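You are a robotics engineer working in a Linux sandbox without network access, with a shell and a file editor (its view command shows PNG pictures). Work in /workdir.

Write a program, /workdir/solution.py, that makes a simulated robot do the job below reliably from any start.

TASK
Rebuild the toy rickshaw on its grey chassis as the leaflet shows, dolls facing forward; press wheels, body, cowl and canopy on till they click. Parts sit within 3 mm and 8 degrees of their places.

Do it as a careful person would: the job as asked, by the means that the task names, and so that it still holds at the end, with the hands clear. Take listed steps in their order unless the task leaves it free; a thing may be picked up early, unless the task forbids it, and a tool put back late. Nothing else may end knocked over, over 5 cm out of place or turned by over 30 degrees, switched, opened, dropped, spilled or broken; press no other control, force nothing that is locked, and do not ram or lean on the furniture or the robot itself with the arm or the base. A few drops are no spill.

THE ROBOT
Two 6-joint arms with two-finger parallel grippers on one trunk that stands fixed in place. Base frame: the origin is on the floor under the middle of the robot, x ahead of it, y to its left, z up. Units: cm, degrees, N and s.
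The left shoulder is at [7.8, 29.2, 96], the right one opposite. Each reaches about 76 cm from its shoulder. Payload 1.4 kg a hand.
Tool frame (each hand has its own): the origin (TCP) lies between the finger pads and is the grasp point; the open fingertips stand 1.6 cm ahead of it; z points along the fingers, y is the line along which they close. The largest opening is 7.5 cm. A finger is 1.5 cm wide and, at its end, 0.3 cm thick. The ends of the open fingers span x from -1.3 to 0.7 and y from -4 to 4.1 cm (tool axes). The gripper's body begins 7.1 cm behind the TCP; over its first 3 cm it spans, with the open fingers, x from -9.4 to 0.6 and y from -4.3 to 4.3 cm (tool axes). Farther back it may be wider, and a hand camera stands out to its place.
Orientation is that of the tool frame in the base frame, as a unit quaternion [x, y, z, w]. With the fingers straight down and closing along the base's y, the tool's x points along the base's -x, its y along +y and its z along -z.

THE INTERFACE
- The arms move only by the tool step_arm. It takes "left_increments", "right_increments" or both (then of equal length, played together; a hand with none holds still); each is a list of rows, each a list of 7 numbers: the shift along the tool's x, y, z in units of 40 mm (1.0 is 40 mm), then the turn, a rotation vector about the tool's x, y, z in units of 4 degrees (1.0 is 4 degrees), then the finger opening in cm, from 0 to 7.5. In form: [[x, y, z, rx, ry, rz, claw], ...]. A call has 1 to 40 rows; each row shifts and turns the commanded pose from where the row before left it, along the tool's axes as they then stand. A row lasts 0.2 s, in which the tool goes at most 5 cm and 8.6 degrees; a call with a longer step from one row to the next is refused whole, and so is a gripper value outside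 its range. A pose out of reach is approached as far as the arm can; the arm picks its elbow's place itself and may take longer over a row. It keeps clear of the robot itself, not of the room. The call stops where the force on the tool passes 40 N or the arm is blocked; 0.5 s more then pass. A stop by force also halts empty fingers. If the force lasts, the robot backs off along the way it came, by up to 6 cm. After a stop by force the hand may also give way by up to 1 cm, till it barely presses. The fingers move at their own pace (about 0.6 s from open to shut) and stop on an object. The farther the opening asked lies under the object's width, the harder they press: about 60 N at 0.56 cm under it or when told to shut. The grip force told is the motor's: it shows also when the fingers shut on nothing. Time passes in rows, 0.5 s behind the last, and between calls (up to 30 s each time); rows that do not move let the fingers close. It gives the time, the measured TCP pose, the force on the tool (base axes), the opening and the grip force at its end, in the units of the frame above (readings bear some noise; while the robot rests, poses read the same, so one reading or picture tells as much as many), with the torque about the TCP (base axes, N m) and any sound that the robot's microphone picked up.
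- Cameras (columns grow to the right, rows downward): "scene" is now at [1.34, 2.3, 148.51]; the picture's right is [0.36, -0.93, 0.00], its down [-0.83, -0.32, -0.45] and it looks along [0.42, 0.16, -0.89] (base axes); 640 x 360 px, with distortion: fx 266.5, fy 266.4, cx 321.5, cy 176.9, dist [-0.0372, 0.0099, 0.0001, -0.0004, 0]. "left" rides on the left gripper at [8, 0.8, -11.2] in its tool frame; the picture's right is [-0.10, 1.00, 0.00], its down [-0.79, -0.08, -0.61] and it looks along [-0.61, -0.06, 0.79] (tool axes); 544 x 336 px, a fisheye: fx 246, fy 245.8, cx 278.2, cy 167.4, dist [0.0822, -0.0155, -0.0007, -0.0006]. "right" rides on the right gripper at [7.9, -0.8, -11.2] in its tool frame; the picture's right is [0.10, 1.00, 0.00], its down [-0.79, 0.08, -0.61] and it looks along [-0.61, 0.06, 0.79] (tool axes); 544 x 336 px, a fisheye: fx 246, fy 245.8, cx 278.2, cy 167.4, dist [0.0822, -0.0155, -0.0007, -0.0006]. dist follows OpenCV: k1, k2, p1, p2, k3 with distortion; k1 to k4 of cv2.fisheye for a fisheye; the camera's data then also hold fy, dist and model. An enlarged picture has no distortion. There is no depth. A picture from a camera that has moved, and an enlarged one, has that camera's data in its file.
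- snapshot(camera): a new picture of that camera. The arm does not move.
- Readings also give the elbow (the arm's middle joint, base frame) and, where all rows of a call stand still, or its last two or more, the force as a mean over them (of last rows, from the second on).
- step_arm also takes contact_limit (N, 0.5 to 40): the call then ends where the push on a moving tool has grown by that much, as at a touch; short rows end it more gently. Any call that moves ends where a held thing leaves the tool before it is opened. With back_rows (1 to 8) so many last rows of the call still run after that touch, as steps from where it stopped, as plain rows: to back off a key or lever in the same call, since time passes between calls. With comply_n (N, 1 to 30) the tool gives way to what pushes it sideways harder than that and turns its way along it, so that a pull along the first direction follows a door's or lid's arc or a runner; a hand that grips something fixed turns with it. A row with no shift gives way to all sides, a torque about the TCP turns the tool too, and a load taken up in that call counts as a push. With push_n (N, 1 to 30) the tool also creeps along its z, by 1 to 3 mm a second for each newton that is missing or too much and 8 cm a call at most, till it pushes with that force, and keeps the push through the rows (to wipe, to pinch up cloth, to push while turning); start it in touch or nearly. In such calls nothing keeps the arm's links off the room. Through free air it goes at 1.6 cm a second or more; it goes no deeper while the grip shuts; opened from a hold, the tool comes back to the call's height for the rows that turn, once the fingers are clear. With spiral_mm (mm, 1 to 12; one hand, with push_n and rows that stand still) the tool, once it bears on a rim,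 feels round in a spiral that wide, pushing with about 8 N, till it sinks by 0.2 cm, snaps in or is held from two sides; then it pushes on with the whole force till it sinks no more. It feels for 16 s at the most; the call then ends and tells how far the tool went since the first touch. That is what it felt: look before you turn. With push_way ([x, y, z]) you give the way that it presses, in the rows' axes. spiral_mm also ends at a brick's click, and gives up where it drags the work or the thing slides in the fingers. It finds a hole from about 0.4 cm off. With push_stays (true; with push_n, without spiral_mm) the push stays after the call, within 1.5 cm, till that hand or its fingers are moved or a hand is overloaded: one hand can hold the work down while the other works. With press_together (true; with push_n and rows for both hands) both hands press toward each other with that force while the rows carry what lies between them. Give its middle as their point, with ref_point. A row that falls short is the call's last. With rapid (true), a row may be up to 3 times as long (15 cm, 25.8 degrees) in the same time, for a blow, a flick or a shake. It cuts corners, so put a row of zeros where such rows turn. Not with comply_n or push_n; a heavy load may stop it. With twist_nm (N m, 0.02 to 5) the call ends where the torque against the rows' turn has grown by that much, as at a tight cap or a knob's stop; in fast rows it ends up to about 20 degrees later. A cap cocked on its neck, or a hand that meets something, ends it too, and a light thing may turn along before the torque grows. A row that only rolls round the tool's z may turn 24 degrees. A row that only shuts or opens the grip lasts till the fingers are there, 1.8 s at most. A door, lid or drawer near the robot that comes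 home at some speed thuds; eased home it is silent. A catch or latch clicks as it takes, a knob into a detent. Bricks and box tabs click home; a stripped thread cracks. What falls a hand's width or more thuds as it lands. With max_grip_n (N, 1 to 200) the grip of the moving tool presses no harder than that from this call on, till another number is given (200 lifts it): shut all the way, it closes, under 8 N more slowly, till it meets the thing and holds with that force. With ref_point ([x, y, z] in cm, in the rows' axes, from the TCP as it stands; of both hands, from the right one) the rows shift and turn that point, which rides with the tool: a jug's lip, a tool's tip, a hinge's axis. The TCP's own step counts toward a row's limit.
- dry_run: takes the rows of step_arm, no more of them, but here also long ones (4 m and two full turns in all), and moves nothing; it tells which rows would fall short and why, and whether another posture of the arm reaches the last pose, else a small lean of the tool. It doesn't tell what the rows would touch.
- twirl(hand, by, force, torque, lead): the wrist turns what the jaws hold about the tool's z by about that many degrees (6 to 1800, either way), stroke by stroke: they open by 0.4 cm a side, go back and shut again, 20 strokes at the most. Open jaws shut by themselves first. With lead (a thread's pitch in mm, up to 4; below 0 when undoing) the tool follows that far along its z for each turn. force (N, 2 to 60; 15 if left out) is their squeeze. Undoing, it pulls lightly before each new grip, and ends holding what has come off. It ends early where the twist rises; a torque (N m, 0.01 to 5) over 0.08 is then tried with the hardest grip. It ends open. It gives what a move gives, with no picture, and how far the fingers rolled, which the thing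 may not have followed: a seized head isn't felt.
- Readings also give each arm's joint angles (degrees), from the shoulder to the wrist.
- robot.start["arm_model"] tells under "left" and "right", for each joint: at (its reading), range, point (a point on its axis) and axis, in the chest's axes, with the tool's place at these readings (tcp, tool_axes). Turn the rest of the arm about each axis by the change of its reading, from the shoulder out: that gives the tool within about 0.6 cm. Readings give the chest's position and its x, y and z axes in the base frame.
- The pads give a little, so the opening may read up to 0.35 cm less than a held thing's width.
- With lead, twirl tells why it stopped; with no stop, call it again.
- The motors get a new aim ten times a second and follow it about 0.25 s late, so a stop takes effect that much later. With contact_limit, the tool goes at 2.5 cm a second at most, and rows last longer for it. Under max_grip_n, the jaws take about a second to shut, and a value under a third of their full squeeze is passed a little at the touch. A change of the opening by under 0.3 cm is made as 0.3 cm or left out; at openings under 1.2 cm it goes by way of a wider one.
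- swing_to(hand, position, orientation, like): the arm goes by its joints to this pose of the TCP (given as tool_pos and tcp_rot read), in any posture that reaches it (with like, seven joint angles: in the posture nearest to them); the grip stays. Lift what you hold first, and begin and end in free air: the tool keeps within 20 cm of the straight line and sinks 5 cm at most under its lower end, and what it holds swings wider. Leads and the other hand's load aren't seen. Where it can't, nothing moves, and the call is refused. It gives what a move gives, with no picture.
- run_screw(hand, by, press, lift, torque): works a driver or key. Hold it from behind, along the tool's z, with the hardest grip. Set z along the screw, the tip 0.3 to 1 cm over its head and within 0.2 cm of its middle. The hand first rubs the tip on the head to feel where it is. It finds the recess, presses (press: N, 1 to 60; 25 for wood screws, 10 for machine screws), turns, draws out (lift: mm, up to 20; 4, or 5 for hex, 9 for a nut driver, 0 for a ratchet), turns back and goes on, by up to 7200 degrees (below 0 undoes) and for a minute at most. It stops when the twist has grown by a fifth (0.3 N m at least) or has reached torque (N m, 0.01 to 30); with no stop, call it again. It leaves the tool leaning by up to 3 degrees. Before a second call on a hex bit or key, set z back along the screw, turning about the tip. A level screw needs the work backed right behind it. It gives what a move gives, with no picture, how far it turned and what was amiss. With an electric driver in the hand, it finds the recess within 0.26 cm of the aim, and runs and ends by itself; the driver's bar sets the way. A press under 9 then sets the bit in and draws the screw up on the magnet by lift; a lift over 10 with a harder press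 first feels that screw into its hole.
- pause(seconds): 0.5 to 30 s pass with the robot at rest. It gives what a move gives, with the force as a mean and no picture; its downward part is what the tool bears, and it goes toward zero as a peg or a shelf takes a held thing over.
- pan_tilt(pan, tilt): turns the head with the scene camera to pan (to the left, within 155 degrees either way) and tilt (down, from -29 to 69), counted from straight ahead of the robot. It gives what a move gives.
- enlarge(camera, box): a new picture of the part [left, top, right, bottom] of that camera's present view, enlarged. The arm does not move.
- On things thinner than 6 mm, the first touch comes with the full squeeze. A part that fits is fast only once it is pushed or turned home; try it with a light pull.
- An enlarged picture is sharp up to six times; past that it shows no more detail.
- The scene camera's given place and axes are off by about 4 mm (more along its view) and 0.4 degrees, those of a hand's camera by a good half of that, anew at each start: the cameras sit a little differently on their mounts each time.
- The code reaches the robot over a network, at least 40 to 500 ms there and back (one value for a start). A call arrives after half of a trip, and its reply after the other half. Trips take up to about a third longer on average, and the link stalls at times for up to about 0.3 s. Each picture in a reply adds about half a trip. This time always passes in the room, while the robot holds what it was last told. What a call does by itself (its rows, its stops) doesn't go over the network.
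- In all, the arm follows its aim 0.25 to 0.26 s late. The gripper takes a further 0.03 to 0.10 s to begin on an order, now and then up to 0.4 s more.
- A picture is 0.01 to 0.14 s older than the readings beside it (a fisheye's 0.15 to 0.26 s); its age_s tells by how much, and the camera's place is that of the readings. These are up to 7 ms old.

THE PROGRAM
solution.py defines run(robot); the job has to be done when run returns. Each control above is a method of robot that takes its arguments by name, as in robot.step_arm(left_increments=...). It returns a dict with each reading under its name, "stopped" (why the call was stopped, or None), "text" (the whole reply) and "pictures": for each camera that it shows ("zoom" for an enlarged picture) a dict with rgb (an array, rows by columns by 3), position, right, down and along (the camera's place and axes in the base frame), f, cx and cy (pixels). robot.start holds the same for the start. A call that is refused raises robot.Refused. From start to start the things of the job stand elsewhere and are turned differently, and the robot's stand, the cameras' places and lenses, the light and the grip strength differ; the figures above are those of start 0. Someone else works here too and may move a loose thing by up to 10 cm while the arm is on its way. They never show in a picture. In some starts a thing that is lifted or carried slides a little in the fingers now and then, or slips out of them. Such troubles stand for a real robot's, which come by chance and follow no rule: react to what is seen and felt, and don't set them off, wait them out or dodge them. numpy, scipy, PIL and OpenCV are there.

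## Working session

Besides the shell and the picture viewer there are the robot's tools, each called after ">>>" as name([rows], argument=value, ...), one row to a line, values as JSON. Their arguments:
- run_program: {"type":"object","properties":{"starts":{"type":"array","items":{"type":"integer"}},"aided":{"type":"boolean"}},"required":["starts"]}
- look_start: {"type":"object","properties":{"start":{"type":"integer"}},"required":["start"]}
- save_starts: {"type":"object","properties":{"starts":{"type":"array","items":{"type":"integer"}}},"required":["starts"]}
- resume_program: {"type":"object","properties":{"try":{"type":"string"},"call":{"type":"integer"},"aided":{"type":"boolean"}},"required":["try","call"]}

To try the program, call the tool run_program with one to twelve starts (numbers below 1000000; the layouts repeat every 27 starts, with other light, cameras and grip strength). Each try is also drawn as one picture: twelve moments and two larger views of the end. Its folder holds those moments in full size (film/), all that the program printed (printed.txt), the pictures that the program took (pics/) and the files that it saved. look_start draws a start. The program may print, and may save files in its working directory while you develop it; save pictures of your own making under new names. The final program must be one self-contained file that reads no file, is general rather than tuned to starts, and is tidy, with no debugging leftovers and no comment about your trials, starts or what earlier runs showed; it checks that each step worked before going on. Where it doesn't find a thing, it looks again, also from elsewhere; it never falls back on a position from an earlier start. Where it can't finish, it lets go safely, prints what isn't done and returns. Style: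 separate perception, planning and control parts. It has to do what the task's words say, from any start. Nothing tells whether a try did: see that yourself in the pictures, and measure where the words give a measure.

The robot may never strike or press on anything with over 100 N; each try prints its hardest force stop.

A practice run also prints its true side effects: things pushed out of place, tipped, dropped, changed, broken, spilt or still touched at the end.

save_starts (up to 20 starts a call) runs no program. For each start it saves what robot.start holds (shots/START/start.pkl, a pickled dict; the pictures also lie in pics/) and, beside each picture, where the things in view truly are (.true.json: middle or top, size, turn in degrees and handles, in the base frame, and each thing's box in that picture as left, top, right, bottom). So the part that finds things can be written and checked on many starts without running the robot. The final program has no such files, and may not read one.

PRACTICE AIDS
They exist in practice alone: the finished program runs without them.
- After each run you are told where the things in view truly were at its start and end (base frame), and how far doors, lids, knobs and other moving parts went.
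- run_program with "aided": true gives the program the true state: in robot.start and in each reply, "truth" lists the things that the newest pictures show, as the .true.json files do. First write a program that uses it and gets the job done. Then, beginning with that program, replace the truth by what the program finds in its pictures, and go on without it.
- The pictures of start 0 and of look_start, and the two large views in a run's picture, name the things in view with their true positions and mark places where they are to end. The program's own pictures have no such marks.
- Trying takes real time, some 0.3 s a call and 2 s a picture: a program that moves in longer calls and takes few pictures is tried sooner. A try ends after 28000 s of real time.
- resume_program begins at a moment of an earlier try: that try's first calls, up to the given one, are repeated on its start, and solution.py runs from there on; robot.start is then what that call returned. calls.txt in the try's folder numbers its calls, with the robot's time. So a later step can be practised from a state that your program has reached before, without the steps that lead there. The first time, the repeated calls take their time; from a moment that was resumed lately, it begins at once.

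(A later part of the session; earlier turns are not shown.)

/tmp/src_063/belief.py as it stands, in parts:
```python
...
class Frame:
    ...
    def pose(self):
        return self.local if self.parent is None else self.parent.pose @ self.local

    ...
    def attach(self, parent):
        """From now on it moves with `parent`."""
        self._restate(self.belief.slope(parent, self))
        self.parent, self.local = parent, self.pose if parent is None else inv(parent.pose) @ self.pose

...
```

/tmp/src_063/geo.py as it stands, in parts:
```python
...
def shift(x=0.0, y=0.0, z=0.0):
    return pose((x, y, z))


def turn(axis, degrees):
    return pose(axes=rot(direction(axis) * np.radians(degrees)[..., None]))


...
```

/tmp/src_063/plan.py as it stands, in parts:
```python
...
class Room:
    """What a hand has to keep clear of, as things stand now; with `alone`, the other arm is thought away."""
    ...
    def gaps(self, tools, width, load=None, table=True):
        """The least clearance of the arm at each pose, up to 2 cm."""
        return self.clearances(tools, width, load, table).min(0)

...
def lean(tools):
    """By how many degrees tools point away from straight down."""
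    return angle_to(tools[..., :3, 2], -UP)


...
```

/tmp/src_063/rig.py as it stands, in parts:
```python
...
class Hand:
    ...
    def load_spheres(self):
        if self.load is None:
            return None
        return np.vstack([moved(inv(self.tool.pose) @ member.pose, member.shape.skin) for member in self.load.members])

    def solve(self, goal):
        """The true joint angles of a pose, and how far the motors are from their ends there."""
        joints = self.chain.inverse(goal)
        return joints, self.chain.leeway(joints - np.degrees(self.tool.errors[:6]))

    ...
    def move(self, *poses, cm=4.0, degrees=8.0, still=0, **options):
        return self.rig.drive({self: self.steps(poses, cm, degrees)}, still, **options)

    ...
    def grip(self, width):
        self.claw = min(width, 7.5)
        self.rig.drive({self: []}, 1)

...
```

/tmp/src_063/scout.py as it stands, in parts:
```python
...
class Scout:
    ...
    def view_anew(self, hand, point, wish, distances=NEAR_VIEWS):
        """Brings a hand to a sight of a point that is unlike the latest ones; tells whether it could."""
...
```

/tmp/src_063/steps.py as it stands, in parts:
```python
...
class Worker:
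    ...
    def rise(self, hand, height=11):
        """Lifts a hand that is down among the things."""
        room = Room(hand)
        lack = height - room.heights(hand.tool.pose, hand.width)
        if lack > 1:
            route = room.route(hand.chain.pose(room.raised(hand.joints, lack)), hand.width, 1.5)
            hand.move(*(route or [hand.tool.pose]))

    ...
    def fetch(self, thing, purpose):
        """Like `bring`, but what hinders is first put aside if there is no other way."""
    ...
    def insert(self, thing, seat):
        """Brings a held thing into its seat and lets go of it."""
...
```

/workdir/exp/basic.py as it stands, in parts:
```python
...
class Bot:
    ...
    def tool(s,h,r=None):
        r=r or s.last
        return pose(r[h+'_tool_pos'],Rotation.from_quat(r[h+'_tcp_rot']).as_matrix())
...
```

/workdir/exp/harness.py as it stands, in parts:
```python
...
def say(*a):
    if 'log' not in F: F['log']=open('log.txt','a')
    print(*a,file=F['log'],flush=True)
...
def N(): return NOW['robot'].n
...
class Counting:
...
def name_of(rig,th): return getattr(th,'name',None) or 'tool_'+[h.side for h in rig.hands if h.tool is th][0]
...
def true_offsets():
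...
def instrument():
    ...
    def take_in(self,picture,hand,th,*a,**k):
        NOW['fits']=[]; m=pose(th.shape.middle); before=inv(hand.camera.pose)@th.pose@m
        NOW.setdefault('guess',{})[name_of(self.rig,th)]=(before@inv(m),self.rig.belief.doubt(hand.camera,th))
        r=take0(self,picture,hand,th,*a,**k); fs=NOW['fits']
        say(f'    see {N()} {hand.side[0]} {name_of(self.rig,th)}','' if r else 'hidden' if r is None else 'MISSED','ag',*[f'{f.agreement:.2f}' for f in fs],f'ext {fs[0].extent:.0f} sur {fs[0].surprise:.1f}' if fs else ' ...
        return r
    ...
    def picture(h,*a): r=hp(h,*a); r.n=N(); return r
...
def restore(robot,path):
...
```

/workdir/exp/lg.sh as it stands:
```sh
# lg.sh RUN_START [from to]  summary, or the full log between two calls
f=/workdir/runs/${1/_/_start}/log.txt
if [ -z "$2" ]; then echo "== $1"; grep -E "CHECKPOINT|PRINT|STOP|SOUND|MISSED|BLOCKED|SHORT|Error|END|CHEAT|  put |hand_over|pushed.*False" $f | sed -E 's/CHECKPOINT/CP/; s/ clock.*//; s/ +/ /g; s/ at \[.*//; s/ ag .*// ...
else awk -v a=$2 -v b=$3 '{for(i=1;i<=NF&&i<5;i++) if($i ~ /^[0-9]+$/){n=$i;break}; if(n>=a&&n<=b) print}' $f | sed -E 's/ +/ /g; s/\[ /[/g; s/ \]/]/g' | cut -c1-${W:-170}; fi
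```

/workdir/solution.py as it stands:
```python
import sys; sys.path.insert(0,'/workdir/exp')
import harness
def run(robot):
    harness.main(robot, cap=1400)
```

```bash
cd /workdir && python exp/show.py 063_96 541 542 551 552 576 591 | tail -1; W=150 bash exp/lg.sh 063_96 760 816 | grep -v "see .* \(chassis\|cowl\)" | grep -v "^ *[0-9]* \[" | tail -32
```

```text
 see 790 l seat MISSED ag 0.04 ext 3 sur 0.0 [0. 0. -0. -0. 0. -0.]
 see 790 l driver ag 0.90 ext 13 sur 0.1 [-0. -0. -0. 0. -0.08 0.02]
 see 791 r seat MISSED ag 0.10 ext 8 sur 0.0 [0. 0. -0. 0. 0. -0.]
 see 791 r driver ag 0.96 ext 5 sur 0.8 [0.01 -0. 0.02 0.03 0.17 -0.02]
 see 796 l seat MISSED ag 0.01 ext 3 sur 0.0 [0. 0. -0. 0. 0. -0.]
 see 796 l driver ag 0.84 0.86 0.85 ext 13 sur 0.1 [-0. 0. -0. 0.02 -0.03 -0.]
 see 797 r seat MISSED ag 0.10 ext 6 sur 0.0 [0. -0. -0. -0. -0. -0.]
 see 797 r driver ag 0.96 ext 5 sur 0.4 [-0.01 0. -0.01 0. 0.04 -0.01]
 push 798 driver off [-0.21 0.12 0.98 0.02 0.1 0.06]
 pushed 804 True
 grip 806 left 2.75 -> 2.76 0.0 [0.5 0.3 0.3]
 see 809 r driver ag 0.94 ext 14 sur 4.0 [-0.06 0.12 -1.19 0.63 0.35 2.95]
 see 809 l driver ag 0.95 ext 11 sur 0.7 [-0.05 -0.15 -0.02 0.08 -0.14 -0.21]
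 verify 809 driver True 0.21/15 0.16/16 0.32/14 0.94/14
 see 809 l handlebar ag 0.84 ext 10 sur 0.9 [-0.01 -0.01 0.03 0.14 -0.42 0.18]
 see 809 r handlebar ag 0.96 ext 4 sur 0.3 [-0. -0. 0. 0.04 0.11 -0.19]
 verify 809 handlebar True 0.84/10 0.87/5 0.82/10 0.86/5
 SEATS 809 sea 0.05/0 ben 0.04/0 han 0.06/1 dri 1.21/3 TRUE ben y0 han [-0.2 0. 0.1] y0 dri [-0.3 -0. -1.2] y1
PRINT 809 Trying to mount the driver: the driver does not sit right
CHECKPOINT mount_the_driver call 809 clock 1151.9 cpu 178
 COMPARE 809 map [-0.6 -0.2 0.] -0.2 seat [0.8 -9.4 2.3] y0 t-89; LOST
 make_way 811 right
 get_free 811 right
 view 813 left True [30.65 6.61 90.84]
 see 814 l driver ag 0.90 ext 11 sur 0.5 [-0.02 -0.01 -0.02 -0.05 0.09 -6.48]
 see 814 l driver ag 0.93 ext 11 sur 0.4 [-0.01 -0. -0.01 -0.02 0.05 -2.54]
 view 815 left True [33.13 -1.28 87.54]
 see 816 l driver ag 0.94 ext 13 sur 0.7 [-0.05 0.09 -0.1 0.22 -0.19 1.86]
 see 816 l driver ag 0.96 ext 13 sur 0.2 [-0.02 -0.01 -0.01 0.11 -0.1 0.11]
 COMPARE 816 map [-0.6 -0.2 0.] -0.2 seat [0.8 -9.4 2.3] y0 t-89; LOST
PRINT 816 Trying to mount the driver: no grasp of the driver will do
CHECKPOINT mount_the_driver call 816 clock 1164.1 cpu 180
```

View /tmp/a.png

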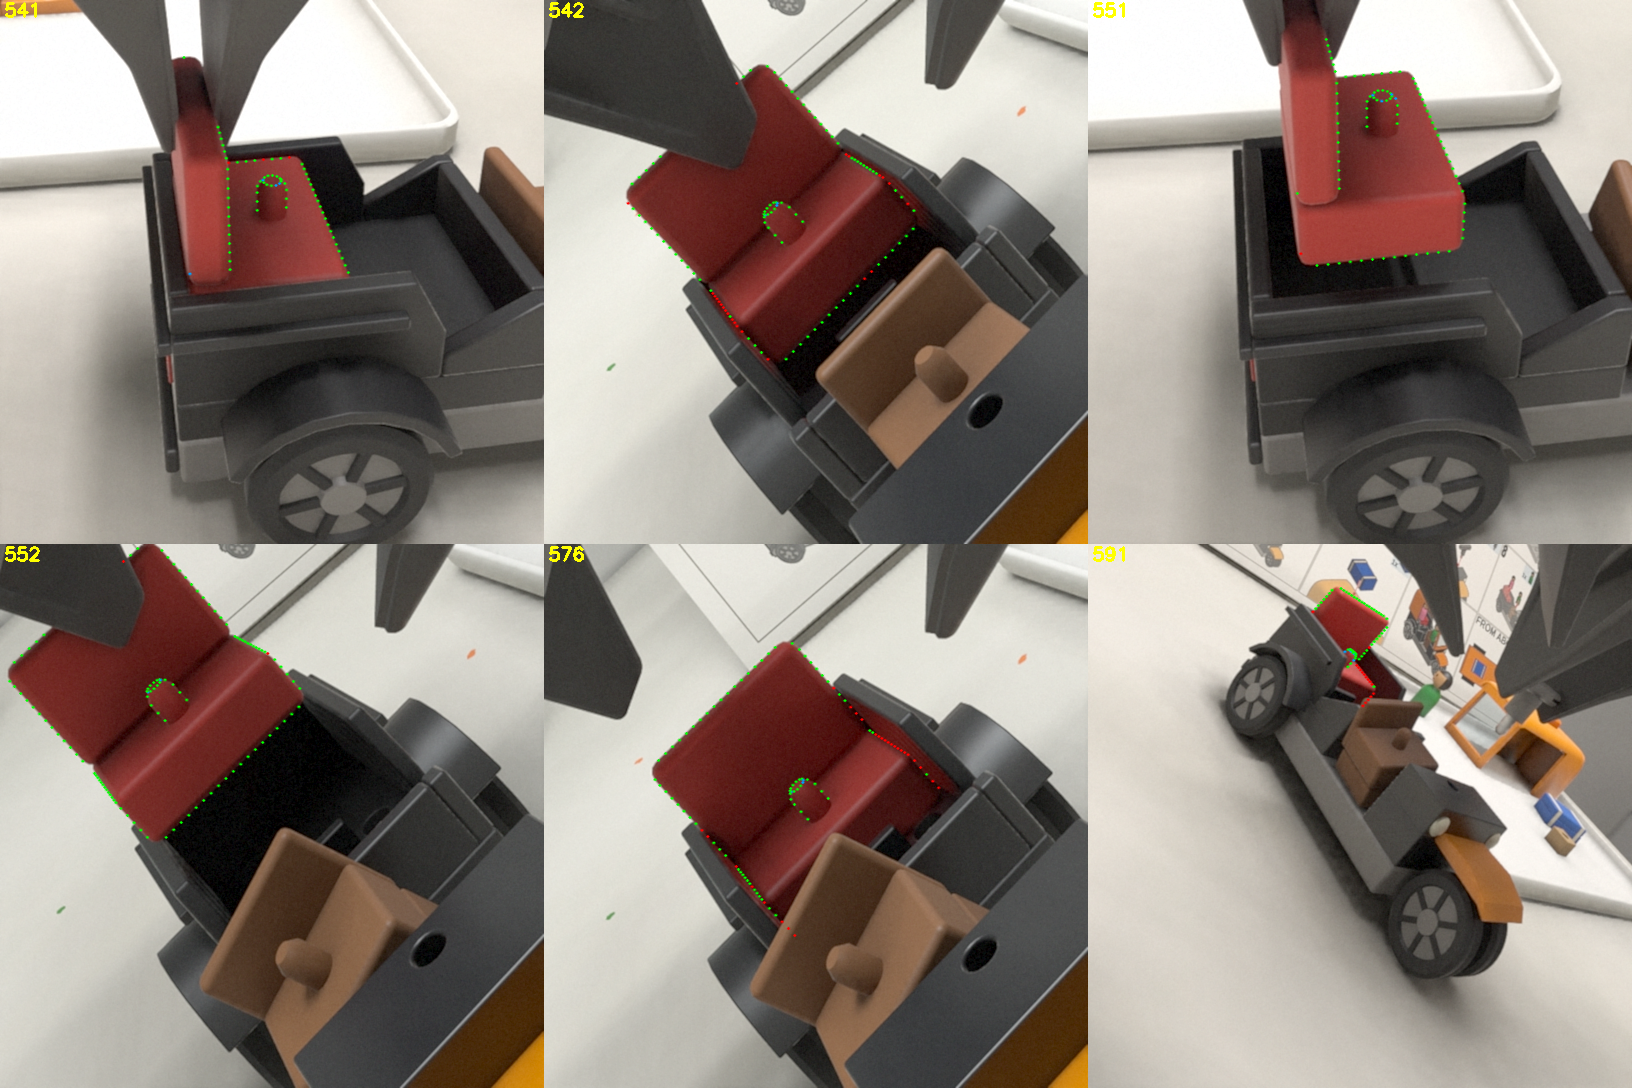

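```bash
cd /workdir
cat exp/harness.py | cut -c1-220; cat /tmp/head.py /tmp/off.py
```

```text
"""dev only: logging, checkpoints and truth-based stand-ins around the job"""
import sys,pickle,os,time,re,traceback
os.environ['OMP_NUM_THREADS']='1'; os.environ['OPENBLAS_NUM_THREADS']='1'
sys.path.insert(0,'/workdir/src'); sys.path.insert(0,'/workdir/exp')
import job as J, eyes as E, steps as S, rig as R
from job import *
from fake import inform,layout,NAMES,true_pose
np.set_printoptions(precision=2,suppress=True,linewidth=200)
F={}; NOW={'cap':1e9}
def say(*a):
    if 'log' not in F: F['log']=open('log.txt','a')
    print(*a,file=F['log'],flush=True)
def tw(t): x=pose_twist(t); return np.r_[x[:3],np.degrees(x[3:])]
def start_no(): return int(re.search(r'start(\d+)',os.getcwd())[1])
def N(): return NOW['robot'].n
class Enough(BaseException): pass
class Counting:
    def __init__(s,robot,n=0): s.r=robot; s.start=robot.start; s.n=n; s.Refused=robot.Refused; s.truth=None; NOW['robot']=s
    def __getattr__(s,k):
        if k.startswith('__'): raise AttributeError(k)
        def f(**a):
            if s.n>=NOW['cap']: raise Enough()
            r=recorded(s.n+1,k) if s.n<NOW.get('upto',0) else getattr(s.r,k)(**a); s.n+=1; s.last=r
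            if r.get('pictures'):
                s.truth=r.get('truth'); seen=NOW.setdefault('seen',{})
                for t in s.truth or []:
                    for key in [q for q in seen if q[0]==t['name'] and ('wheel' not in q[0] or norm(np.subtract(q[1],t['centre']))<2)]: del seen[key]
                    seen[t['name'],tuple(t['centre'])]=t
            with open('raw.pkl','ab') as g: pickle.dump((s.n,k,a,{x:v for x,v in r.items() if x not in('pictures','truth','arm_model')}),g)
            if 'out of reach' in r.get('text',''): say('   SHORT',s.n,r['text'][r['text'].index('out of reach'):][:200].split('\n')[0])
            if r.get('stopped'): say('   STOP',s.n,r['stopped'][:150])
            if any(not np.any(v) for q,v in r.items() if 'allow a turn' in q): say('   SHORT',s.n,'cramped')
            if k=='pause': say('   PAUSE',s.n)
            if r.get('heard'): say('   SOUND',s.n,r['heard'])
            return r
        return f
def recorded(n,k):
    import json,glob,cv2
    R=NOW['raws']; assert R[n][0]==k,(n,k,R[n][0]); r=dict(R[n][2])
    if k in('enlarge','snapshot'):
        order=[q for q in sorted(R) if R[q][0] in('enlarge','snapshot')]
        f=[f for f in sorted(glob.glob(NOW['from']+'/pics/*.png'),key=lambda f:int(f.split('/')[-1].split('_')[0])) if not f.split('/')[-1].startswith('000')]
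        f=f[len(f)-len(order):][order.index(n)]; d=json.load(open(f[:-3]+'json')); d['rgb']=cv2.imread(f)[...,::-1].copy()
        r['pictures']={'zoom' if k=='enlarge' else R[n][1]['camera']:d}
    return r
def truth_of(th):
    T=[t for t in NOW['robot'].truth or [] if NAMES.get(t['name'])==th.name]
    return min(T,key=lambda t:norm(t['centre']-th.middle)) if T else None
def name_of(rig,th): return getattr(th,'name',None) or 'tool_'+[h.side for h in rig.hands if h.tool is th][0]
def wrapm(cls,k,before=None,after=None):
    g=getattr(cls,k)
    def f(self,*a,**kw):
        if before: before(self,*a,**kw)
        r=g(self,*a,**kw)
        if after: after(self,r,*a,**kw)
        return r
    setattr(cls,k,f)
HOMES=dict(seat=(8.89,0,2.8),bench=(1.9,0,4.12),handlebar=(11.11,0,4.35),driver=(8.89,0,5.23),passenger=(2.28,0,5.44),canopy=(6.33,0,7.1),suitcase=(4.58,0,10.31))
def true_offsets():
    T={NAMES.get(t['name']):t for t in NOW['robot'].truth or []}; c=T.get('chassis')
    if not c or c['tilt']>10: return ''
    M=inv(true_pose(c,CHASSIS)); out=[]
    for n,home in HOMES.items():
        if n in T:
            e=apply(M,np.array(T[n]['centre']))-home; y=wrap(T[n]['yaw']-c['yaw'],360/PARTS[n].alike)
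            if norm(e)<8: out.append(n[:3]+(f' {e.round(1)}' if norm(e)>.19 else '')+f' y{y:.0f}'+(f" t{T[n]['tilt']:.0f}" if T[n]['tilt']>1 else ''))
    return ' '.join(out)
def note(rig,hand,things,pic):
    v=inv(hand.camera.pose)
    d=dict(n=pic.n,side=hand.side,camera=hand.camera.pose,things=[rig.scenery.index(t) for t in things if t in rig.scenery],placed=[(name_of(rig,t),v@t.pose) for t in rig.scenery],widths={h.side:h.width for h in rig.hand
    with open('views.pkl','ab') as f: pickle.dump(d,f)
def instrument():
    fit0=Eyes.fit
    def fit(self,*a,**k): r=fit0(self,*a,**k); NOW.setdefault('fits',[]).append(r); return r
    Eyes.fit=fit
    take0=Eyes.take_in
    def take_in(self,picture,hand,th,*a,**k):
        NOW['fits']=[]; m=pose(th.shape.middle); before=inv(hand.camera.pose)@th.pose@m
        NOW.setdefault('guess',{})[name_of(self.rig,th)]=(before@inv(m),self.rig.belief.doubt(hand.camera,th))
        r=take0(self,picture,hand,th,*a,**k); fs=NOW['fits']
        say(f'    see {N()} {hand.side[0]} {name_of(self.rig,th)}','' if r else 'hidden' if r is None else 'MISSED','ag',*[f'{f.agreement:.2f}' for f in fs],f'ext {fs[0].extent:.0f} sur {fs[0].surprise:.1f}' if fs else '
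        return r
    Eyes.take_in=take_in
    for k in('take','put','hand_over'):
        wrapm(Worker,k,before=lambda s,th,st,k=k:say(' ',k,N(),th.name,st.hand.side,'w',round(st.width,2),'at',apply(st.grasp,(0,0,1.52)),'z',st.grasp[:3,2],'x',st.grasp[:3,0],'' if st.place is None else st.place[:3,3]))
    wrapm(Hand,'grip',after=lambda h,r,w,**k:say('    grip',N(),h.side,round(w,2),'->',h.width,h.rig.reply[h.side+'_gripper_force'],h.force))
    wrapm(Worker,'view',after=lambda s,r,h,*a,**k:say('    view',N(),h.side,r,h.camera.pose[:3,3]))
    wrapm(Hand,'creep',after=lambda h,r,goal,*a,**k:r or say('    BLOCKED',N(),h.side,tw(inv(goal)@h.tool.pose),h.force))
    def pushing(s,h,g,seat,*a): NOW['push']=(h,g,seat,h.force); say('    push',N(),h.load and h.load.name,'off',tw(inv(seat.pose)@h.tool.pose@inv(g)))
    wrapm(Worker,'push_home',before=pushing,after=lambda s,r,th,seat,*a:(NOW.pop('push'),say('    pushed',N(),r)))
    def drove(rig,r,*a,**k):
        if 'push' in NOW:
            h,g,seat,f0=NOW['push']
            say('      ',N(),tw(inv(seat.pose)@h.tool.pose@inv(g)),'F',(h.force-f0)@seat.pose[:3,:3])
    wrapm(Rig,'drive',after=drove)
    wrapm(Job,'merge',before=lambda s,th,seat:s.merged.append((th.name,seat.local)))
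    def settled(s,th,seat):
        a,b=truth_of(th),truth_of(s.chassis); say('  SEATED',N(),th.name,'seen',tw(inv(seat.pose)@th.pose),'truth',a and (a['centre'],a['yaw'],a['tilt']),b and (b['centre'],b['yaw'],b['tilt']),
          'rel',apply(inv(true_pose(b,CHASSIS)),true_pose(a,th.shape)[:3,3]) if a and b and b['tilt']<3 else '')
    wrapm(Job,'merge',before=settled)
    cs=Job.check_seat
    def check_seats(s,*ths,**k):
        try: return cs(s,*ths,**k)
        finally:
            say('  SEATS',N(),*[f"{n[:3]} {'LOST ' if not p.found else ''}{s.seat_of(n).offset(p)[0]:.2f}/{s.seat_of(n).offset(p)[1]:.0f}" for n,p in s.parts.items() if n!='chassis' and p in s.rig.things and isinstance(p
    Job.check_seat=check_seats
    v0=Eyes.verify
    def verify(s,views,th,play):
        NOW['fits']=[]; log=NOW['vfits']=[]; r=v0(s,views,th,play); say('    verify',N(),th.name,'MISSED' if r is False else r,*[f'{f.agreement:.2f}/{f.extent:.0f}' for f in log[:2*len(views)]]); return r
    Eyes.verify=verify
    wrapm(Eyes,'fit',after=lambda s,r,*a,**k:NOW.setdefault('vfits',[]).append(r))
    wrapm(Eyes,'take_in',before=lambda *a:len(NOW.get('vfits',[]))>50 and NOW['vfits'].clear(),after=lambda s,r,pic,hand,th:note(s.rig,hand,[th],pic))
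    wrapm(Eyes,'find_moved',after=lambda s,r,v,th,*a:say('    MOVED',N(),th.name,r,tw(inv(NOW['job'].chassis.pose)@th.pose@pose(th.shape.middle)),true_offsets()))
    wrapm(Eyes,'rate',after=lambda s,r,*a:say('    rate',N(),r))
    wrapm(Worker,'look_at_seat',after=lambda s,r,h,th,seat:th.name=='handlebar' and not th.holder and say('    BAR',N(),r,round(seat.spin(th),1),'tip',apply(inv(seat.pose)@h.tool.pose,FINGERTIP),true_offsets()))
    wrapm(Worker,'look_at_seat',after=lambda s,r,h,th,seat:th.name=='canopy' and say('    CANOPY',N(),tw(inv(seat.pose)@th.pose),true_offsets()))
    for k in('let_down','get_free','make_way'): wrapm(Worker,k,before=lambda s,x,*a,k=k:say('   ',k,N(),getattr(x,'side',None) or x.name))
    hp=Hand.picture
    def picture(h,*a): r=hp(h,*a); r.n=N(); return r
    Hand.picture=picture
    def attempt(s,label,*a): save(s,label.replace(' ','_'))
    wrapm(Job,'attempt',before=attempt)
    import scout as C
    wrapm(C.Finder,'__init__',after=lambda s,r,eyes,hand,p:(say('  LOOK',N(),hand.side,p,'cpu',round(time.process_time())),NOW.update(finder=s,look=(N(),NOW['robot'].truth))))
    wrapm(C.Finder,'go_through',after=lambda s,r:say('   lost',*[t.name for t in s.rig.things if not t.found],'level',round(s.rig.level,2)) or keep(s))
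    def keep(s):
        v=inv(s.hand.camera.pose)
        with open('looks.pkl','ab') as f: pickle.dump(dict(n=NOW['look'][0],truth=NOW['look'][1],camera=s.hand.camera.pose,table=v@s.rig.table.pose,placed=[(name_of(s.rig,t),v@t.pose) for t in s.rig.scenery]),f)
    wrapm(C.Finder,'enter',after=lambda s,r,th,*a:say('    FOUND',N(),th.name,th.middle,'z',th.pose[:3,2]))
    wrapm(C.Finder,'recognise',before=lambda s,th,*a:NOW.update(sought=th.name))
    wrapm(C.Overview,'traces',after=lambda s,r,sh,*a:say('    trace','tray' if sh is TRAY else 'leaflet',*[f'{m:.2f}' for m,_ in r]))
    import spot as P
    bf=P.best_fit
    def best_fit(*a): r=bf(*a); NOW['proofs'].append(r); return r
    P.best_fit=best_fit
    wrapm(C.Overview,'proof',before=lambda *a:NOW.update(proofs=[]),after=lambda s,r,pic,sh,g,*a:say('    proof',N(),NOW['sought'],('OK' if r.sure else 'UNSURE') if r else 'no',*[f'{100*m:.0f}/{100*f.agreement:.0f}' for 
    def hit(t,sh,pic):
        p=apply(NOW['finder'].hand.camera.pose@t,sh.middle)
        return 'TRUE' if any(NAMES.get(x['name'])==NOW['sought'] and norm(p-x['centre'])<3.5 for x in NOW.get('seen',{}).values()) else p.round()
    wrapm(C.Scout,'search',after=lambda s,r,*a:compare(s.rig))
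    wrapm(C.Scout,'face',after=lambda s,r,*a:compare(s.rig))
    bd=C.bounds
    def bounds(rig,points,brinks): say('  BRINKS',*[f'{apply(b,(0,10-b[1,3],0))[0]:.1f}/{heading(b[:3,0]):.1f}' for b in brinks]); return bd(rig,points,brinks)
    C.bounds=bounds
    J.print=lambda *a:say('PRINT',N(),*a)
def compare(rig):
    pairs=[]
    for th in rig.things:
        T=[t for t in NOW.get('seen',{}).values() if NAMES.get(t['name'])==th.name or th.name in('tray','leaflet') and th.name in t['name']]
        if th.found and T and not th.holder: pairs.append((th,min(T,key=lambda t:norm(t['centre']-th.middle))))
    good=[(apply(th.pose,PARTS.get(th.name,th.shape).middle),np.array(t['centre'])) for th,t in pairs if th.shape.pinches]
    if len(good)<3: return
    a,b=np.array(good).transpose(1,0,2); w=np.ones(len(a))
    for _ in range(8):
        ca,cb=np.average(a,0,w),np.average(b,0,w); ang=np.angle(np.sum(w*((b-cb)@[1,1j,0])*np.conj((a-ca)@[1,1j,0])),deg=True); M=pose(cb)@turn('z',ang)@pose(-ca); w=1/(.1+norm(apply(M,a)-b))**2
    out=[]
    for th,t in pairs:
        P=M@th.pose; e=apply(P,PARTS.get(th.name,th.shape).middle)-t['centre']; y=wrap(heading(P[:3,0])-t['yaw']-90*(th.name=='leaflet'),360/(th.shape.alike or 360000)); tl=angle_to(P[:3,2],UP)-t['tilt']
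        if t['tilt']>60: y=0
        if th.name=='leaflet': e[2]=0
        if norm(e)>.45 or abs(y)>2.5 or abs(tl)>2: out.append(f'{th.name} {e.round(1)} y{y:.0f} t{tl:.0f};')
    say('  COMPARE',N(),'map',(cb-ca).round(1),round(ang,1),*out,'LOST',*[t.name for t in rig.things if not t.found])
def survey_only(robot):
    import cv2; cv2.setNumThreads(1)
    instrument(); job=NOW['job']=Job(Counting(robot)); job.merged=[]
    try:
        job.look_around(); save(job,'surveyed')
        for n in('driver','passenger'): job.scout.face(job.parts[n])
    except Exception: say(traceback.format_exc())
    say('END',N(),job.rig.reply['clock'],round(time.process_time()))
def save(job,tag):
    r=job.rig.robot; job.rig.robot=None; job.n=r.n; reply=job.rig.reply; job.rig.reply={k:v for k,v in reply.items() if k!='pictures'}
    pickle.dump(job,open(f'state_{r.n}.pkl','wb')); job.rig.robot=r; job.rig.reply=reply; say('CHECKPOINT',tag,'call',r.n,'clock',reply['clock'],'cpu',round(time.process_time()))
def shape_of(name,merged=()):
    sh={**PARTS,'wheel':WHEEL,'white':TRAY,'cream':TRAY,'tray':TRAY,'leaflet':LEAFLET,'block':BLOCK}[name]
    if name=='chassis':
        for n,local in merged: sh=sh.joined([(shape_of(n),local)])
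    return sh
def restore(robot,path):
    job=pickle.load(open(path,'rb')); job.rig.robot=Counting(robot,job.n); NOW['job']=job
    job.rig.__dict__.setdefault('cramps',0)
    for h in job.rig.hands: h.tool.__dict__.setdefault('lag',0.)
    job.rig.__dict__.setdefault('pops',0)
    if 'pieces' not in job.__dict__:
        W=[w for w in job.wheels if w not in job.rig.things]; job.pieces={(W.pop() if n=='wheel' else job.parts[n]):l for n,l in job.merged}
    job.seated=job.seated if isinstance(job.seated,dict) else dict.fromkeys(job.seated,False)
    job.merged=[(t.name,l) for t,l in job.pieces.items()]
    for t in [*job.rig.things,*job.pieces]: t.shape=shape_of(t.name,job.merged)
    return job
def cheat():
    def survey(self):
        inform(NOW['job'],layout(start_no()%27))
    def find(self,th):
        rig=self.rig; W=NOW['job'].worker
        for h in sorted(rig.hands,key=lambda h:h.load is not None):
            W.view(h,th.middle*[1,1,0]+rig.level*UP,lambda s:3*(1+s[:,2]),(30,36)); h.picture(); t=truth_of(th)
            if t:
                say('  CHEAT find',t); th.place(rig.table,inv(rig.table.pose)@true_pose(t,PARTS.get(th.name,WHEEL)),spread(.3,4)); th.found=True; return
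        raise Trouble('not found')
    Scout.survey,Scout.find=survey,find
def main(robot,aided=False,state=None,cap=900,upto=0):
    NOW['cap']=cap
    if upto: NOW.update(upto=upto,raws=raws(os.path.dirname(state))); NOW['from']=os.path.dirname(state)
    import cv2; cv2.setNumThreads(1)
    instrument()
    if aided: cheat()
    if state: job=restore(robot,state)
    else: job=NOW['job']=Job(Counting(robot)); job.merged=[]
    try: job.run()
    except Enough: say('PRINT',N(),'ENOUGH')
    except Exception: say(traceback.format_exc()); raise
    say('END',N(),job.rig.reply['clock'],round(time.process_time()))
def raws(run):
    out={}
    with open(run+'/raw.pkl','rb') as f:
        while True:
            try: n,k,a,r=pickle.load(f); out[n]=(k,a,r)
            except EOFError: return out
import sys; sys.path.insert(0,'/workdir/exp')
import harness
from harness import *
def rel():
    T={NAMES.get(t['name']):t for t in NOW['robot'].truth or []}; c=T['chassis']; M=inv(true_pose(c,CHASSIS))
    return ' '.join(f"{n[0]} {apply(M,np.array(T[n]['centre'])).round(1)} y{wrap(T[n]['yaw']-c['yaw'],180):.0f} t{T[n]['tilt']:.0f}" for n in('handlebar','canopy') if n in T)+f" d{wrap(T['driver']['yaw']-c['yaw'],360):.0f} ch {c['centre']} {c['yaw']:.0f} {c['tilt']}"
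import sys; sys.path.insert(0,'/workdir/exp')
from harness import *
class Dummy:
    start=None; Refused=Exception
def load(r,n): return restore(Dummy(),f"/workdir/runs/{r.replace('_','_start')}/state_{n}.pkl")
```

```bash
cd /workdir && sed -n 77,191p src/shapes.py | grep -v '^\s*$'; sed -n 1,24p src/shapes.py | grep -A8 COLOURS; grep -n "^def \|^class \|    def " src/belief.py src/geo.py | cut -c1-130
```

```text
        self.planes, self.starts = np.vstack(planes).astype(np.float32), np.array(starts)
        rows = np.array(rows).reshape(-1, 14)
        self.point, self.tangent, self.face_a, self.face_b = (rows[:, i:i + 3] for i in (0, 3, 6, 9))
        self.length, self.owner = rows[:, 12], rows[:, 13].astype(int)
        self.radius = np.array([s.radius for s in solids])[self.owner]
        self.trust = np.array([s.trust for s in solids])[self.owner]
        self.sharp = (np.sum(self.face_a * self.face_b, 1) < 0.65) & (self.radius < 0.04)
        self.colours = np.array([COLOURS[s.colour] for s in solids], float)
        self.unseen = np.array([s.colour == "clear" for s in solids])
        for out, along in ((self.face_a, self.face_b), (self.face_b, self.face_a)):
            beyond = self._heights(self.point + 0.06 * out - 0.03 * along)
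            same = np.all(self.colours[:, None] == self.colours[self.owner], 2)
            self.sharp &= ~np.any((beyond < 0) & same, 0)
        corners = np.vstack([s.points + s.radius * way for s in solids for way in (*np.eye(3), *-np.eye(3))])
        self.corners = corners[ConvexHull(corners).vertices]
        self.low, self.high = corners.min(0), corners.max(0)
        self.middle, self.reach = (self.low + self.high) / 2, norm(self.high - self.low) / 2
    @staticmethod
    def _edge_points(hull, spacing):
        for face, neighbours in enumerate(hull.neighbors):
            for corner, other in enumerate(neighbours):
                a, b = hull.equations[face, :3], hull.equations[other, :3]
                if other < face or a @ b > 0.9999:
                    continue
                start, end = hull.points[np.delete(hull.simplices[face], corner)]
                length = norm(end - start)
                count = max(1, int(round(length / spacing)))
                for s in (np.arange(count) + 0.5) / count:
                    yield (*(start + s * (end - start)), *((end - start) / length), *a, *b, length / count)
    def joined(self, placed):
        """This shape together with some others, each at its pose on it."""
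        added = [solid.moved(t) for other, t in placed for solid in other.solids]
        return Shape([*self.solids, *added], self.pinches, flip=self.flip) if added else self
    def nearest_alike(self, t, other):
        """Of the poses in which the shape looks as it does in `t`, the one that is nearest to another."""
        poses = t @ turn("z", np.arange(0, 360, 360 / (self.alike or 360)))
        return poses[angle_between(poses, other).argmin()]
    def turn_between(self, t, other):
        """By how many degrees two poses differ, but for turns that change little to be seen."""
        return angle_to(t[:3, 2], other[:3, 2]) if self.round else angle_between(self.nearest_alike(t, other), other)
    def cast(self, origin, rays):
        """Distance along each unit ray to the first solid that it meets (inf if none), and that solid."""
        depth, solid = np.full(len(rays), np.inf), np.zeros(len(rays), int)
        to_middle = self.middle - origin
        along = rays @ to_middle
        near = np.flatnonzero(to_middle @ to_middle - along ** 2 < self.reach ** 2)
        if len(near):
            height = (self.planes[:, :3] @ origin + self.planes[:, 3]).astype(np.float32)[:, None]
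            slope = self.planes[:, :3] @ rays[near].T.astype(np.float32)
            slope[slope == 0] = 1e-9
            crossing = -height / slope
            enter = np.maximum.reduceat(np.where(slope < 0, crossing, 0), self.starts)
            leave = np.minimum.reduceat(np.where(slope > 0, crossing, np.inf), self.starts)
            enter[(enter >= leave) | (enter <= 0) | self.unseen[:, None]] = np.inf
            solid[near] = enter.argmin(0)
            depth[near] = enter.min(0)
        return depth, solid
    def _heights(self, points):
        return np.maximum.reduceat(self.planes[:, :3] @ points.T.astype(np.float32) + self.planes[:, 3:], self.starts)
    def gap(self, t, spheres, most=2.0):
        """For each set of spheres (x, y, z, radius), at least how far it is from the shape at pose `t`."""
        points, radii = (spheres[..., :3] - t[:3, 3]) @ t[:3, :3], spheres[..., 3]
        gaps = norm(np.maximum(np.abs(points - self.middle) - (self.high - self.middle), 0)) - radii
        near = gaps < most
        if near.any():
            exact = self._heights(points[near]).min(0) - radii[near]
            gaps[near] = np.where(gaps[near] > -radii[near], np.maximum(gaps[near], exact), exact)
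        return np.minimum(gaps.min(-1), most)
    def skin(self):
        """Some points of the surface, as spheres."""
        points = np.vstack([self.point[::1 + len(self.point) // 110], self.corners[::1 + len(self.corners) // 40]])
        return np.column_stack([points, np.zeros(len(points))])
    def main_colours(self):
        """The colours that cover much of it, the chief one first."""
        colours, kinds = np.unique(self.colours, axis=0, return_inverse=True)
        areas = np.bincount(kinds.ravel(), [hull.area for hull in self.hulls])
        chief = (areas > 0.2 * areas.max()) & (colours.min(1) < 150)
        return np.array([colours[n] for n in np.argsort(-areas) if chief[n]])
    def balance(self):
        """The centre of its weight."""
        return np.average([s.points.mean(0) for s in self.solids], 0, [hull.volume for hull in self.hulls])
    def steadiness(self, down):
        """By how many degrees it can be tipped, lying with this direction down, before it falls."""
        points = (self.corners - self.balance) @ frame_along(down, (0.1, 1, 0.2))
        height = points[:, 2].max()
        feet = points[points[:, 2] > height - 0.04, :2]
        if len(feet) < 3:
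            return 0.0
        return np.degrees(np.arctan2(-ConvexHull(feet, qhull_options="QJ").equations[:, 2].max(), height))
    def rests(self):
        """The poses in which it can lie over the origin on the plane z = 0, each with its steadiness."""
        sides = [(1, 0, 0), (-1, 0, 0)] if self.round else ConvexHull(self.corners).equations[:, :3]
        rated, found = [(self.steadiness(down), down) for down in map(unit, [-UP, UP, *sides])], []
        for steadiness, down in sorted(rated, key=lambda entry: -entry[0]):
            lying = self.round and down[2] == 0
            if (steadiness > 2.5 or lying) and all(angle_to(down, -t[2, :3]) > 12 for t, _ in found):
                t = pose(axes=frame_along(-down, (0, 1, 0) if abs(down[1]) < 0.8 else UP).T)
                rest = shift(*-apply(t, self.middle)[:2], (self.corners @ down).max()) @ t
                found.append((rest, max(steadiness, 8 * lying)))
COLOURS = dict(
    table=(195, 190, 180), clear=(195, 190, 180), paper=(200, 195, 180), grey=(120, 118, 118), black=(32, 32, 32),
    finger=(38, 38, 38), hole=(10, 10, 10), steel=(120, 120, 120), lead=(75, 73, 73), red=(150, 35, 32),
    brown=(88, 48, 28), orange=(205, 110, 25), blue=(42, 65, 135), strap=(175, 170, 165), green=(40, 80, 40),
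    pink=(140, 65, 80), skin=(140, 90, 55), hair=(38, 32, 28), yellow=(170, 130, 15), lamp=(150, 145, 125),
    wood=(140, 105, 60), hub=(105, 105, 105))


class Solid:
src/belief.py:6:class Belief:
src/belief.py:9:    def __init__(self):
src/belief.py:12:    def enrol(self, node, covariance):
src/belief.py:19:    def slope(self, a, b):
src/belief.py:23:    def doubt(self, a, b):
src/belief.py:27:    def _correct(self, a, b, at, target, noise, information):
src/belief.py:44:    def tell(self, a, b, expected, cm, degrees, at=np.eye(4)):
src/belief.py:48:    def surprise(self, a, b, expected, cm, degrees, at=np.eye(4)):
src/belief.py:53:    def absorb(self, camera, thing, fit):
src/belief.py:62:class Frame:
src/belief.py:65:    def __init__(self, belief, parent, local, cm, degrees):
src/belief.py:70:    def pose(self):
src/belief.py:73:    def slope(self):
src/belief.py:80:    def nudge(self, step):
src/belief.py:83:    def _restate(self, slope):
src/belief.py:88:    def attach(self, parent):
src/belief.py:93:    def reframe(self, t):
src/belief.py:98:    def loosen(self, covariance):
src/belief.py:102:    def place(self, parent, local, covariance):
src/belief.py:109:class Wrist:
src/belief.py:117:    def __init__(self, belief, chain, read, joints):
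src/belief.py:123:    def _true_joints(self, joints, errors, lag):
src/belief.py:127:    def _error(self, joints, errors, lag):
src/belief.py:131:    def nudge(self, step):
src/belief.py:136:    def slope(self):
src/belief.py:143:    def _kept(self, read, joints):
src/belief.py:149:    def as_read(self, goal):
src/belief.py:156:    def moved_to(self, read, joints, passed=()):
src/belief.py:168:    def loosen(self, covariance):
src/geo.py:8:def norm(v):
src/geo.py:12:def unit(v):
src/geo.py:17:def direction(axis):
src/geo.py:21:def skew(v):
src/geo.py:25:def rot(vector):
src/geo.py:33:def rotvec(matrix):
src/geo.py:37:def pose(position=(0, 0, 0), axes=np.eye(3)):
src/geo.py:43:def shift(x=0.0, y=0.0, z=0.0):
src/geo.py:47:def turn(axis, degrees):
src/geo.py:51:def inv(t):
src/geo.py:55:def apply(t, points):
src/geo.py:60:def angle_to(a, b):
src/geo.py:65:def angle_between(a, b):
src/geo.py:70:def apart(a, b):
src/geo.py:75:def blend(a, b, s):
src/geo.py:79:def frame_along(z, y):
src/geo.py:86:def heading(v):
src/geo.py:90:def wrap(degrees, period=360.0):
src/geo.py:94:def orthonormal(matrix):
src/geo.py:99:def adjoint(t):
src/geo.py:106:def twist_pose(twist):
src/geo.py:110:def pose_twist(t):
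src/geo.py:114:def spread(cm, degrees, at=None):
```

```bash
cd /workdir && ls runs/063_start96/state_* | tr '\n' ' ' && cat > /tmp/drop.py <<'EOF'
import sys; sys.path.insert(0,'/workdir/exp')
import harness
from harness import *
def sights(job,tag):
    out=[]; ch=job.chassis
    for hand in job.rig.hands*2:
        job.worker.rise(hand)
        if job.scout.view_anew(hand,ch.middle,lambda s:10*(s[:,2]+.85)**2,(23,27,32)):
            pic=hand.picture(ch.middle,9.5); ok=job.eyes.take_in(pic,hand,ch)
            v=inv(hand.camera.pose); pic.blurs={}
            out.append(dict(pic=pic,ok=ok,at=v@ch.pose,known=[(name_of(job.rig,t),v@t.pose,round(hand.width,2)) for t in job.rig.scenery],widths={h.side:h.width for h in job.rig.hands},truth=NOW['robot'].truth,up=inv(ch.pose)@job.rig.table.pose))
    pickle.dump(dict(views=out,merged=job.merged),open(f'set_{tag}.pkl','wb')); say('SET',tag,N(),len(out),true_offsets())
def drop(job,name,x,y,rnd,tilt=35):
    w,th,ch=job.worker,job.parts[name],job.chassis
    hand=w.fetch(th,lambda who,g:np.zeros(len(g.pose)))
    for _ in range(300):
        R=pose(axes=rot(rnd.normal(0,np.radians(tilt),3)))@turn('z',rnd.uniform(0,360))
        for z in np.arange(3,12,.3):
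            T=ch.pose@shift(x,y,z)@R@pose(-th.shape.middle); tool=T@inv(th.local)
            if Room(hand).gaps(tool,hand.width+1.5,hand.load_spheres())>.7: break
        if z<9 and hand.solve(tool)[1]>8 and lean(tool[None])[0]<50: break
    w.go(hand,shift(z=4)@tool,still=1); hand.move(tool,cm=1,still=2)
    th.attach(job.rig.table); th.found=False; hand.grip(hand.width+1.5); hand.move(shift(z=5)@hand.tool.pose,cm=1.5)
def run(robot):
    import cv2; cv2.setNumThreads(1)
    instrument(); job=restore(robot,'/workdir/runs/063_start96/state_576.pkl'); rnd=np.random.default_rng(1)
    job.parts['seat'].found=False
    try:
        sights(job,'a')
        drop(job,'handlebar',5.0,0,rnd); sights(job,'b')
        drop(job,'suitcase',2.5,0,rnd,15); sights(job,'c')
        drop(job,'driver',5.3,0.3,rnd); sights(job,'d')
    except Exception: say(traceback.format_exc())
EOF
cp /tmp/drop.py solution.py
```

```text
runs/063_start96/state_0.pkl runs/063_start96/state_146.pkl runs/063_start96/state_192.pkl runs/063_start96/state_262.pkl runs/063_start96/state_310.pkl runs/063_start96/state_348.pkl runs/063_start96/state_398.pkl runs/063_start96/state_461.pkl runs/063_start96/state_509.pkl runs/063_start96/state_576.pkl runs/063_start96/state_614.pkl runs/063_start96/state_72.pkl runs/063_start96/state_809.pkl runs/063_start96/state_816.pkl runs/063_start96/state_840.pkl runs/063_start96/state_850.pkl runs/063_start96/state_879.pkl runs/063_start96/state_890.pkl 
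```

>>> resume_program(try="063_start96", call=576, aided=true)

```text
start 96: the program ran to its end; ended at 1019 s after 84 calls; force stops 1, the hardest at 40 N; side effects: none; picture: runs/064_start96/film.png
truly, at the start (base frame, cm): rickshaw chassis middle [49.6, 18.4, 75.0], turned -14.0 degrees; rear bench middle [60.6, 44.4, 76.4], turned -81.0 degrees; passenger doll middle [61.8, 36.5, 76.4], turned -81.0 degrees; driver seat middle [47.6, -3.0, 76.0], turned -92.0 degrees; driver doll middle [60.6, -10.5, 76.4], turned 57.0 degrees; handlebar middle [44.9, -20.7, 75.7], turned -61.0 degrees; toy suitcase middle [50.4, -21.5, 75.2], turned -119.0 degrees; rickshaw wheel middle [49.0, 54.3, 74.9], turned -81.0 degrees; rickshaw wheel middle [50.0, 47.3, 74.9], turned -81.0 degrees; rickshaw wheel middle [51.1, 40.4, 74.9], turned -81.0 degrees; rickshaw wheel middle [52.2, 33.5, 74.9], turned -81.0 degrees; rear body middle [59.1, 53.9, 76.0], turned -81.0 degrees; front cowl middle [57.7, -4.6, 75.7], turned -92.0 degrees; rickshaw canopy middle [57.2, -20.4, 77.6], turned 88.0 degrees; cream parts tray middle [56.3, 44.8, 74.7], turned -81.0 degrees; white parts tray middle [52.5, -14.3, 74.8], turned -92.0 degrees
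truly, at the end (base frame, cm): rickshaw chassis middle [45.0, 10.2, 76.0], turned -179.0 degrees; rear bench middle [50.8, 10.3, 79.1], turned -179.0 degrees; passenger doll middle [61.8, 36.5, 76.4], turned -81.0 degrees; driver seat middle [44.0, 11.5, 78.2], turned -179.0 degrees; driver doll middle [46.5, 5.6, 74.9], turned 33.0 degrees; handlebar middle [47.9, 10.9, 77.7], turned -129.0 degrees; toy suitcase middle [49.4, 9.6, 79.5], turned 173.0 degrees; rickshaw wheel middle [38.0, 11.1, 75.7], turned 1.0 degrees; rickshaw wheel middle [38.0, 9.1, 75.7], turned 1.0 degrees; rickshaw wheel middle [49.8, 7.2, 75.7], turned 1.0 degrees; rear body middle [49.2, 10.3, 77.8], turned -179.0 degrees; front cowl middle [39.6, 10.2, 77.6], turned -180.0 degrees; rickshaw canopy middle [57.2, -20.4, 77.6], turned 88.0 degrees; white parts tray middle [52.5, -14.3, 74.8], turned -92.0 degrees; cream parts tray middle [56.3, 44.8, 74.7], turned -81.0 degrees; rickshaw leaflet middle [78.8, -13.9, 87.3], turned -100.0 degrees
```

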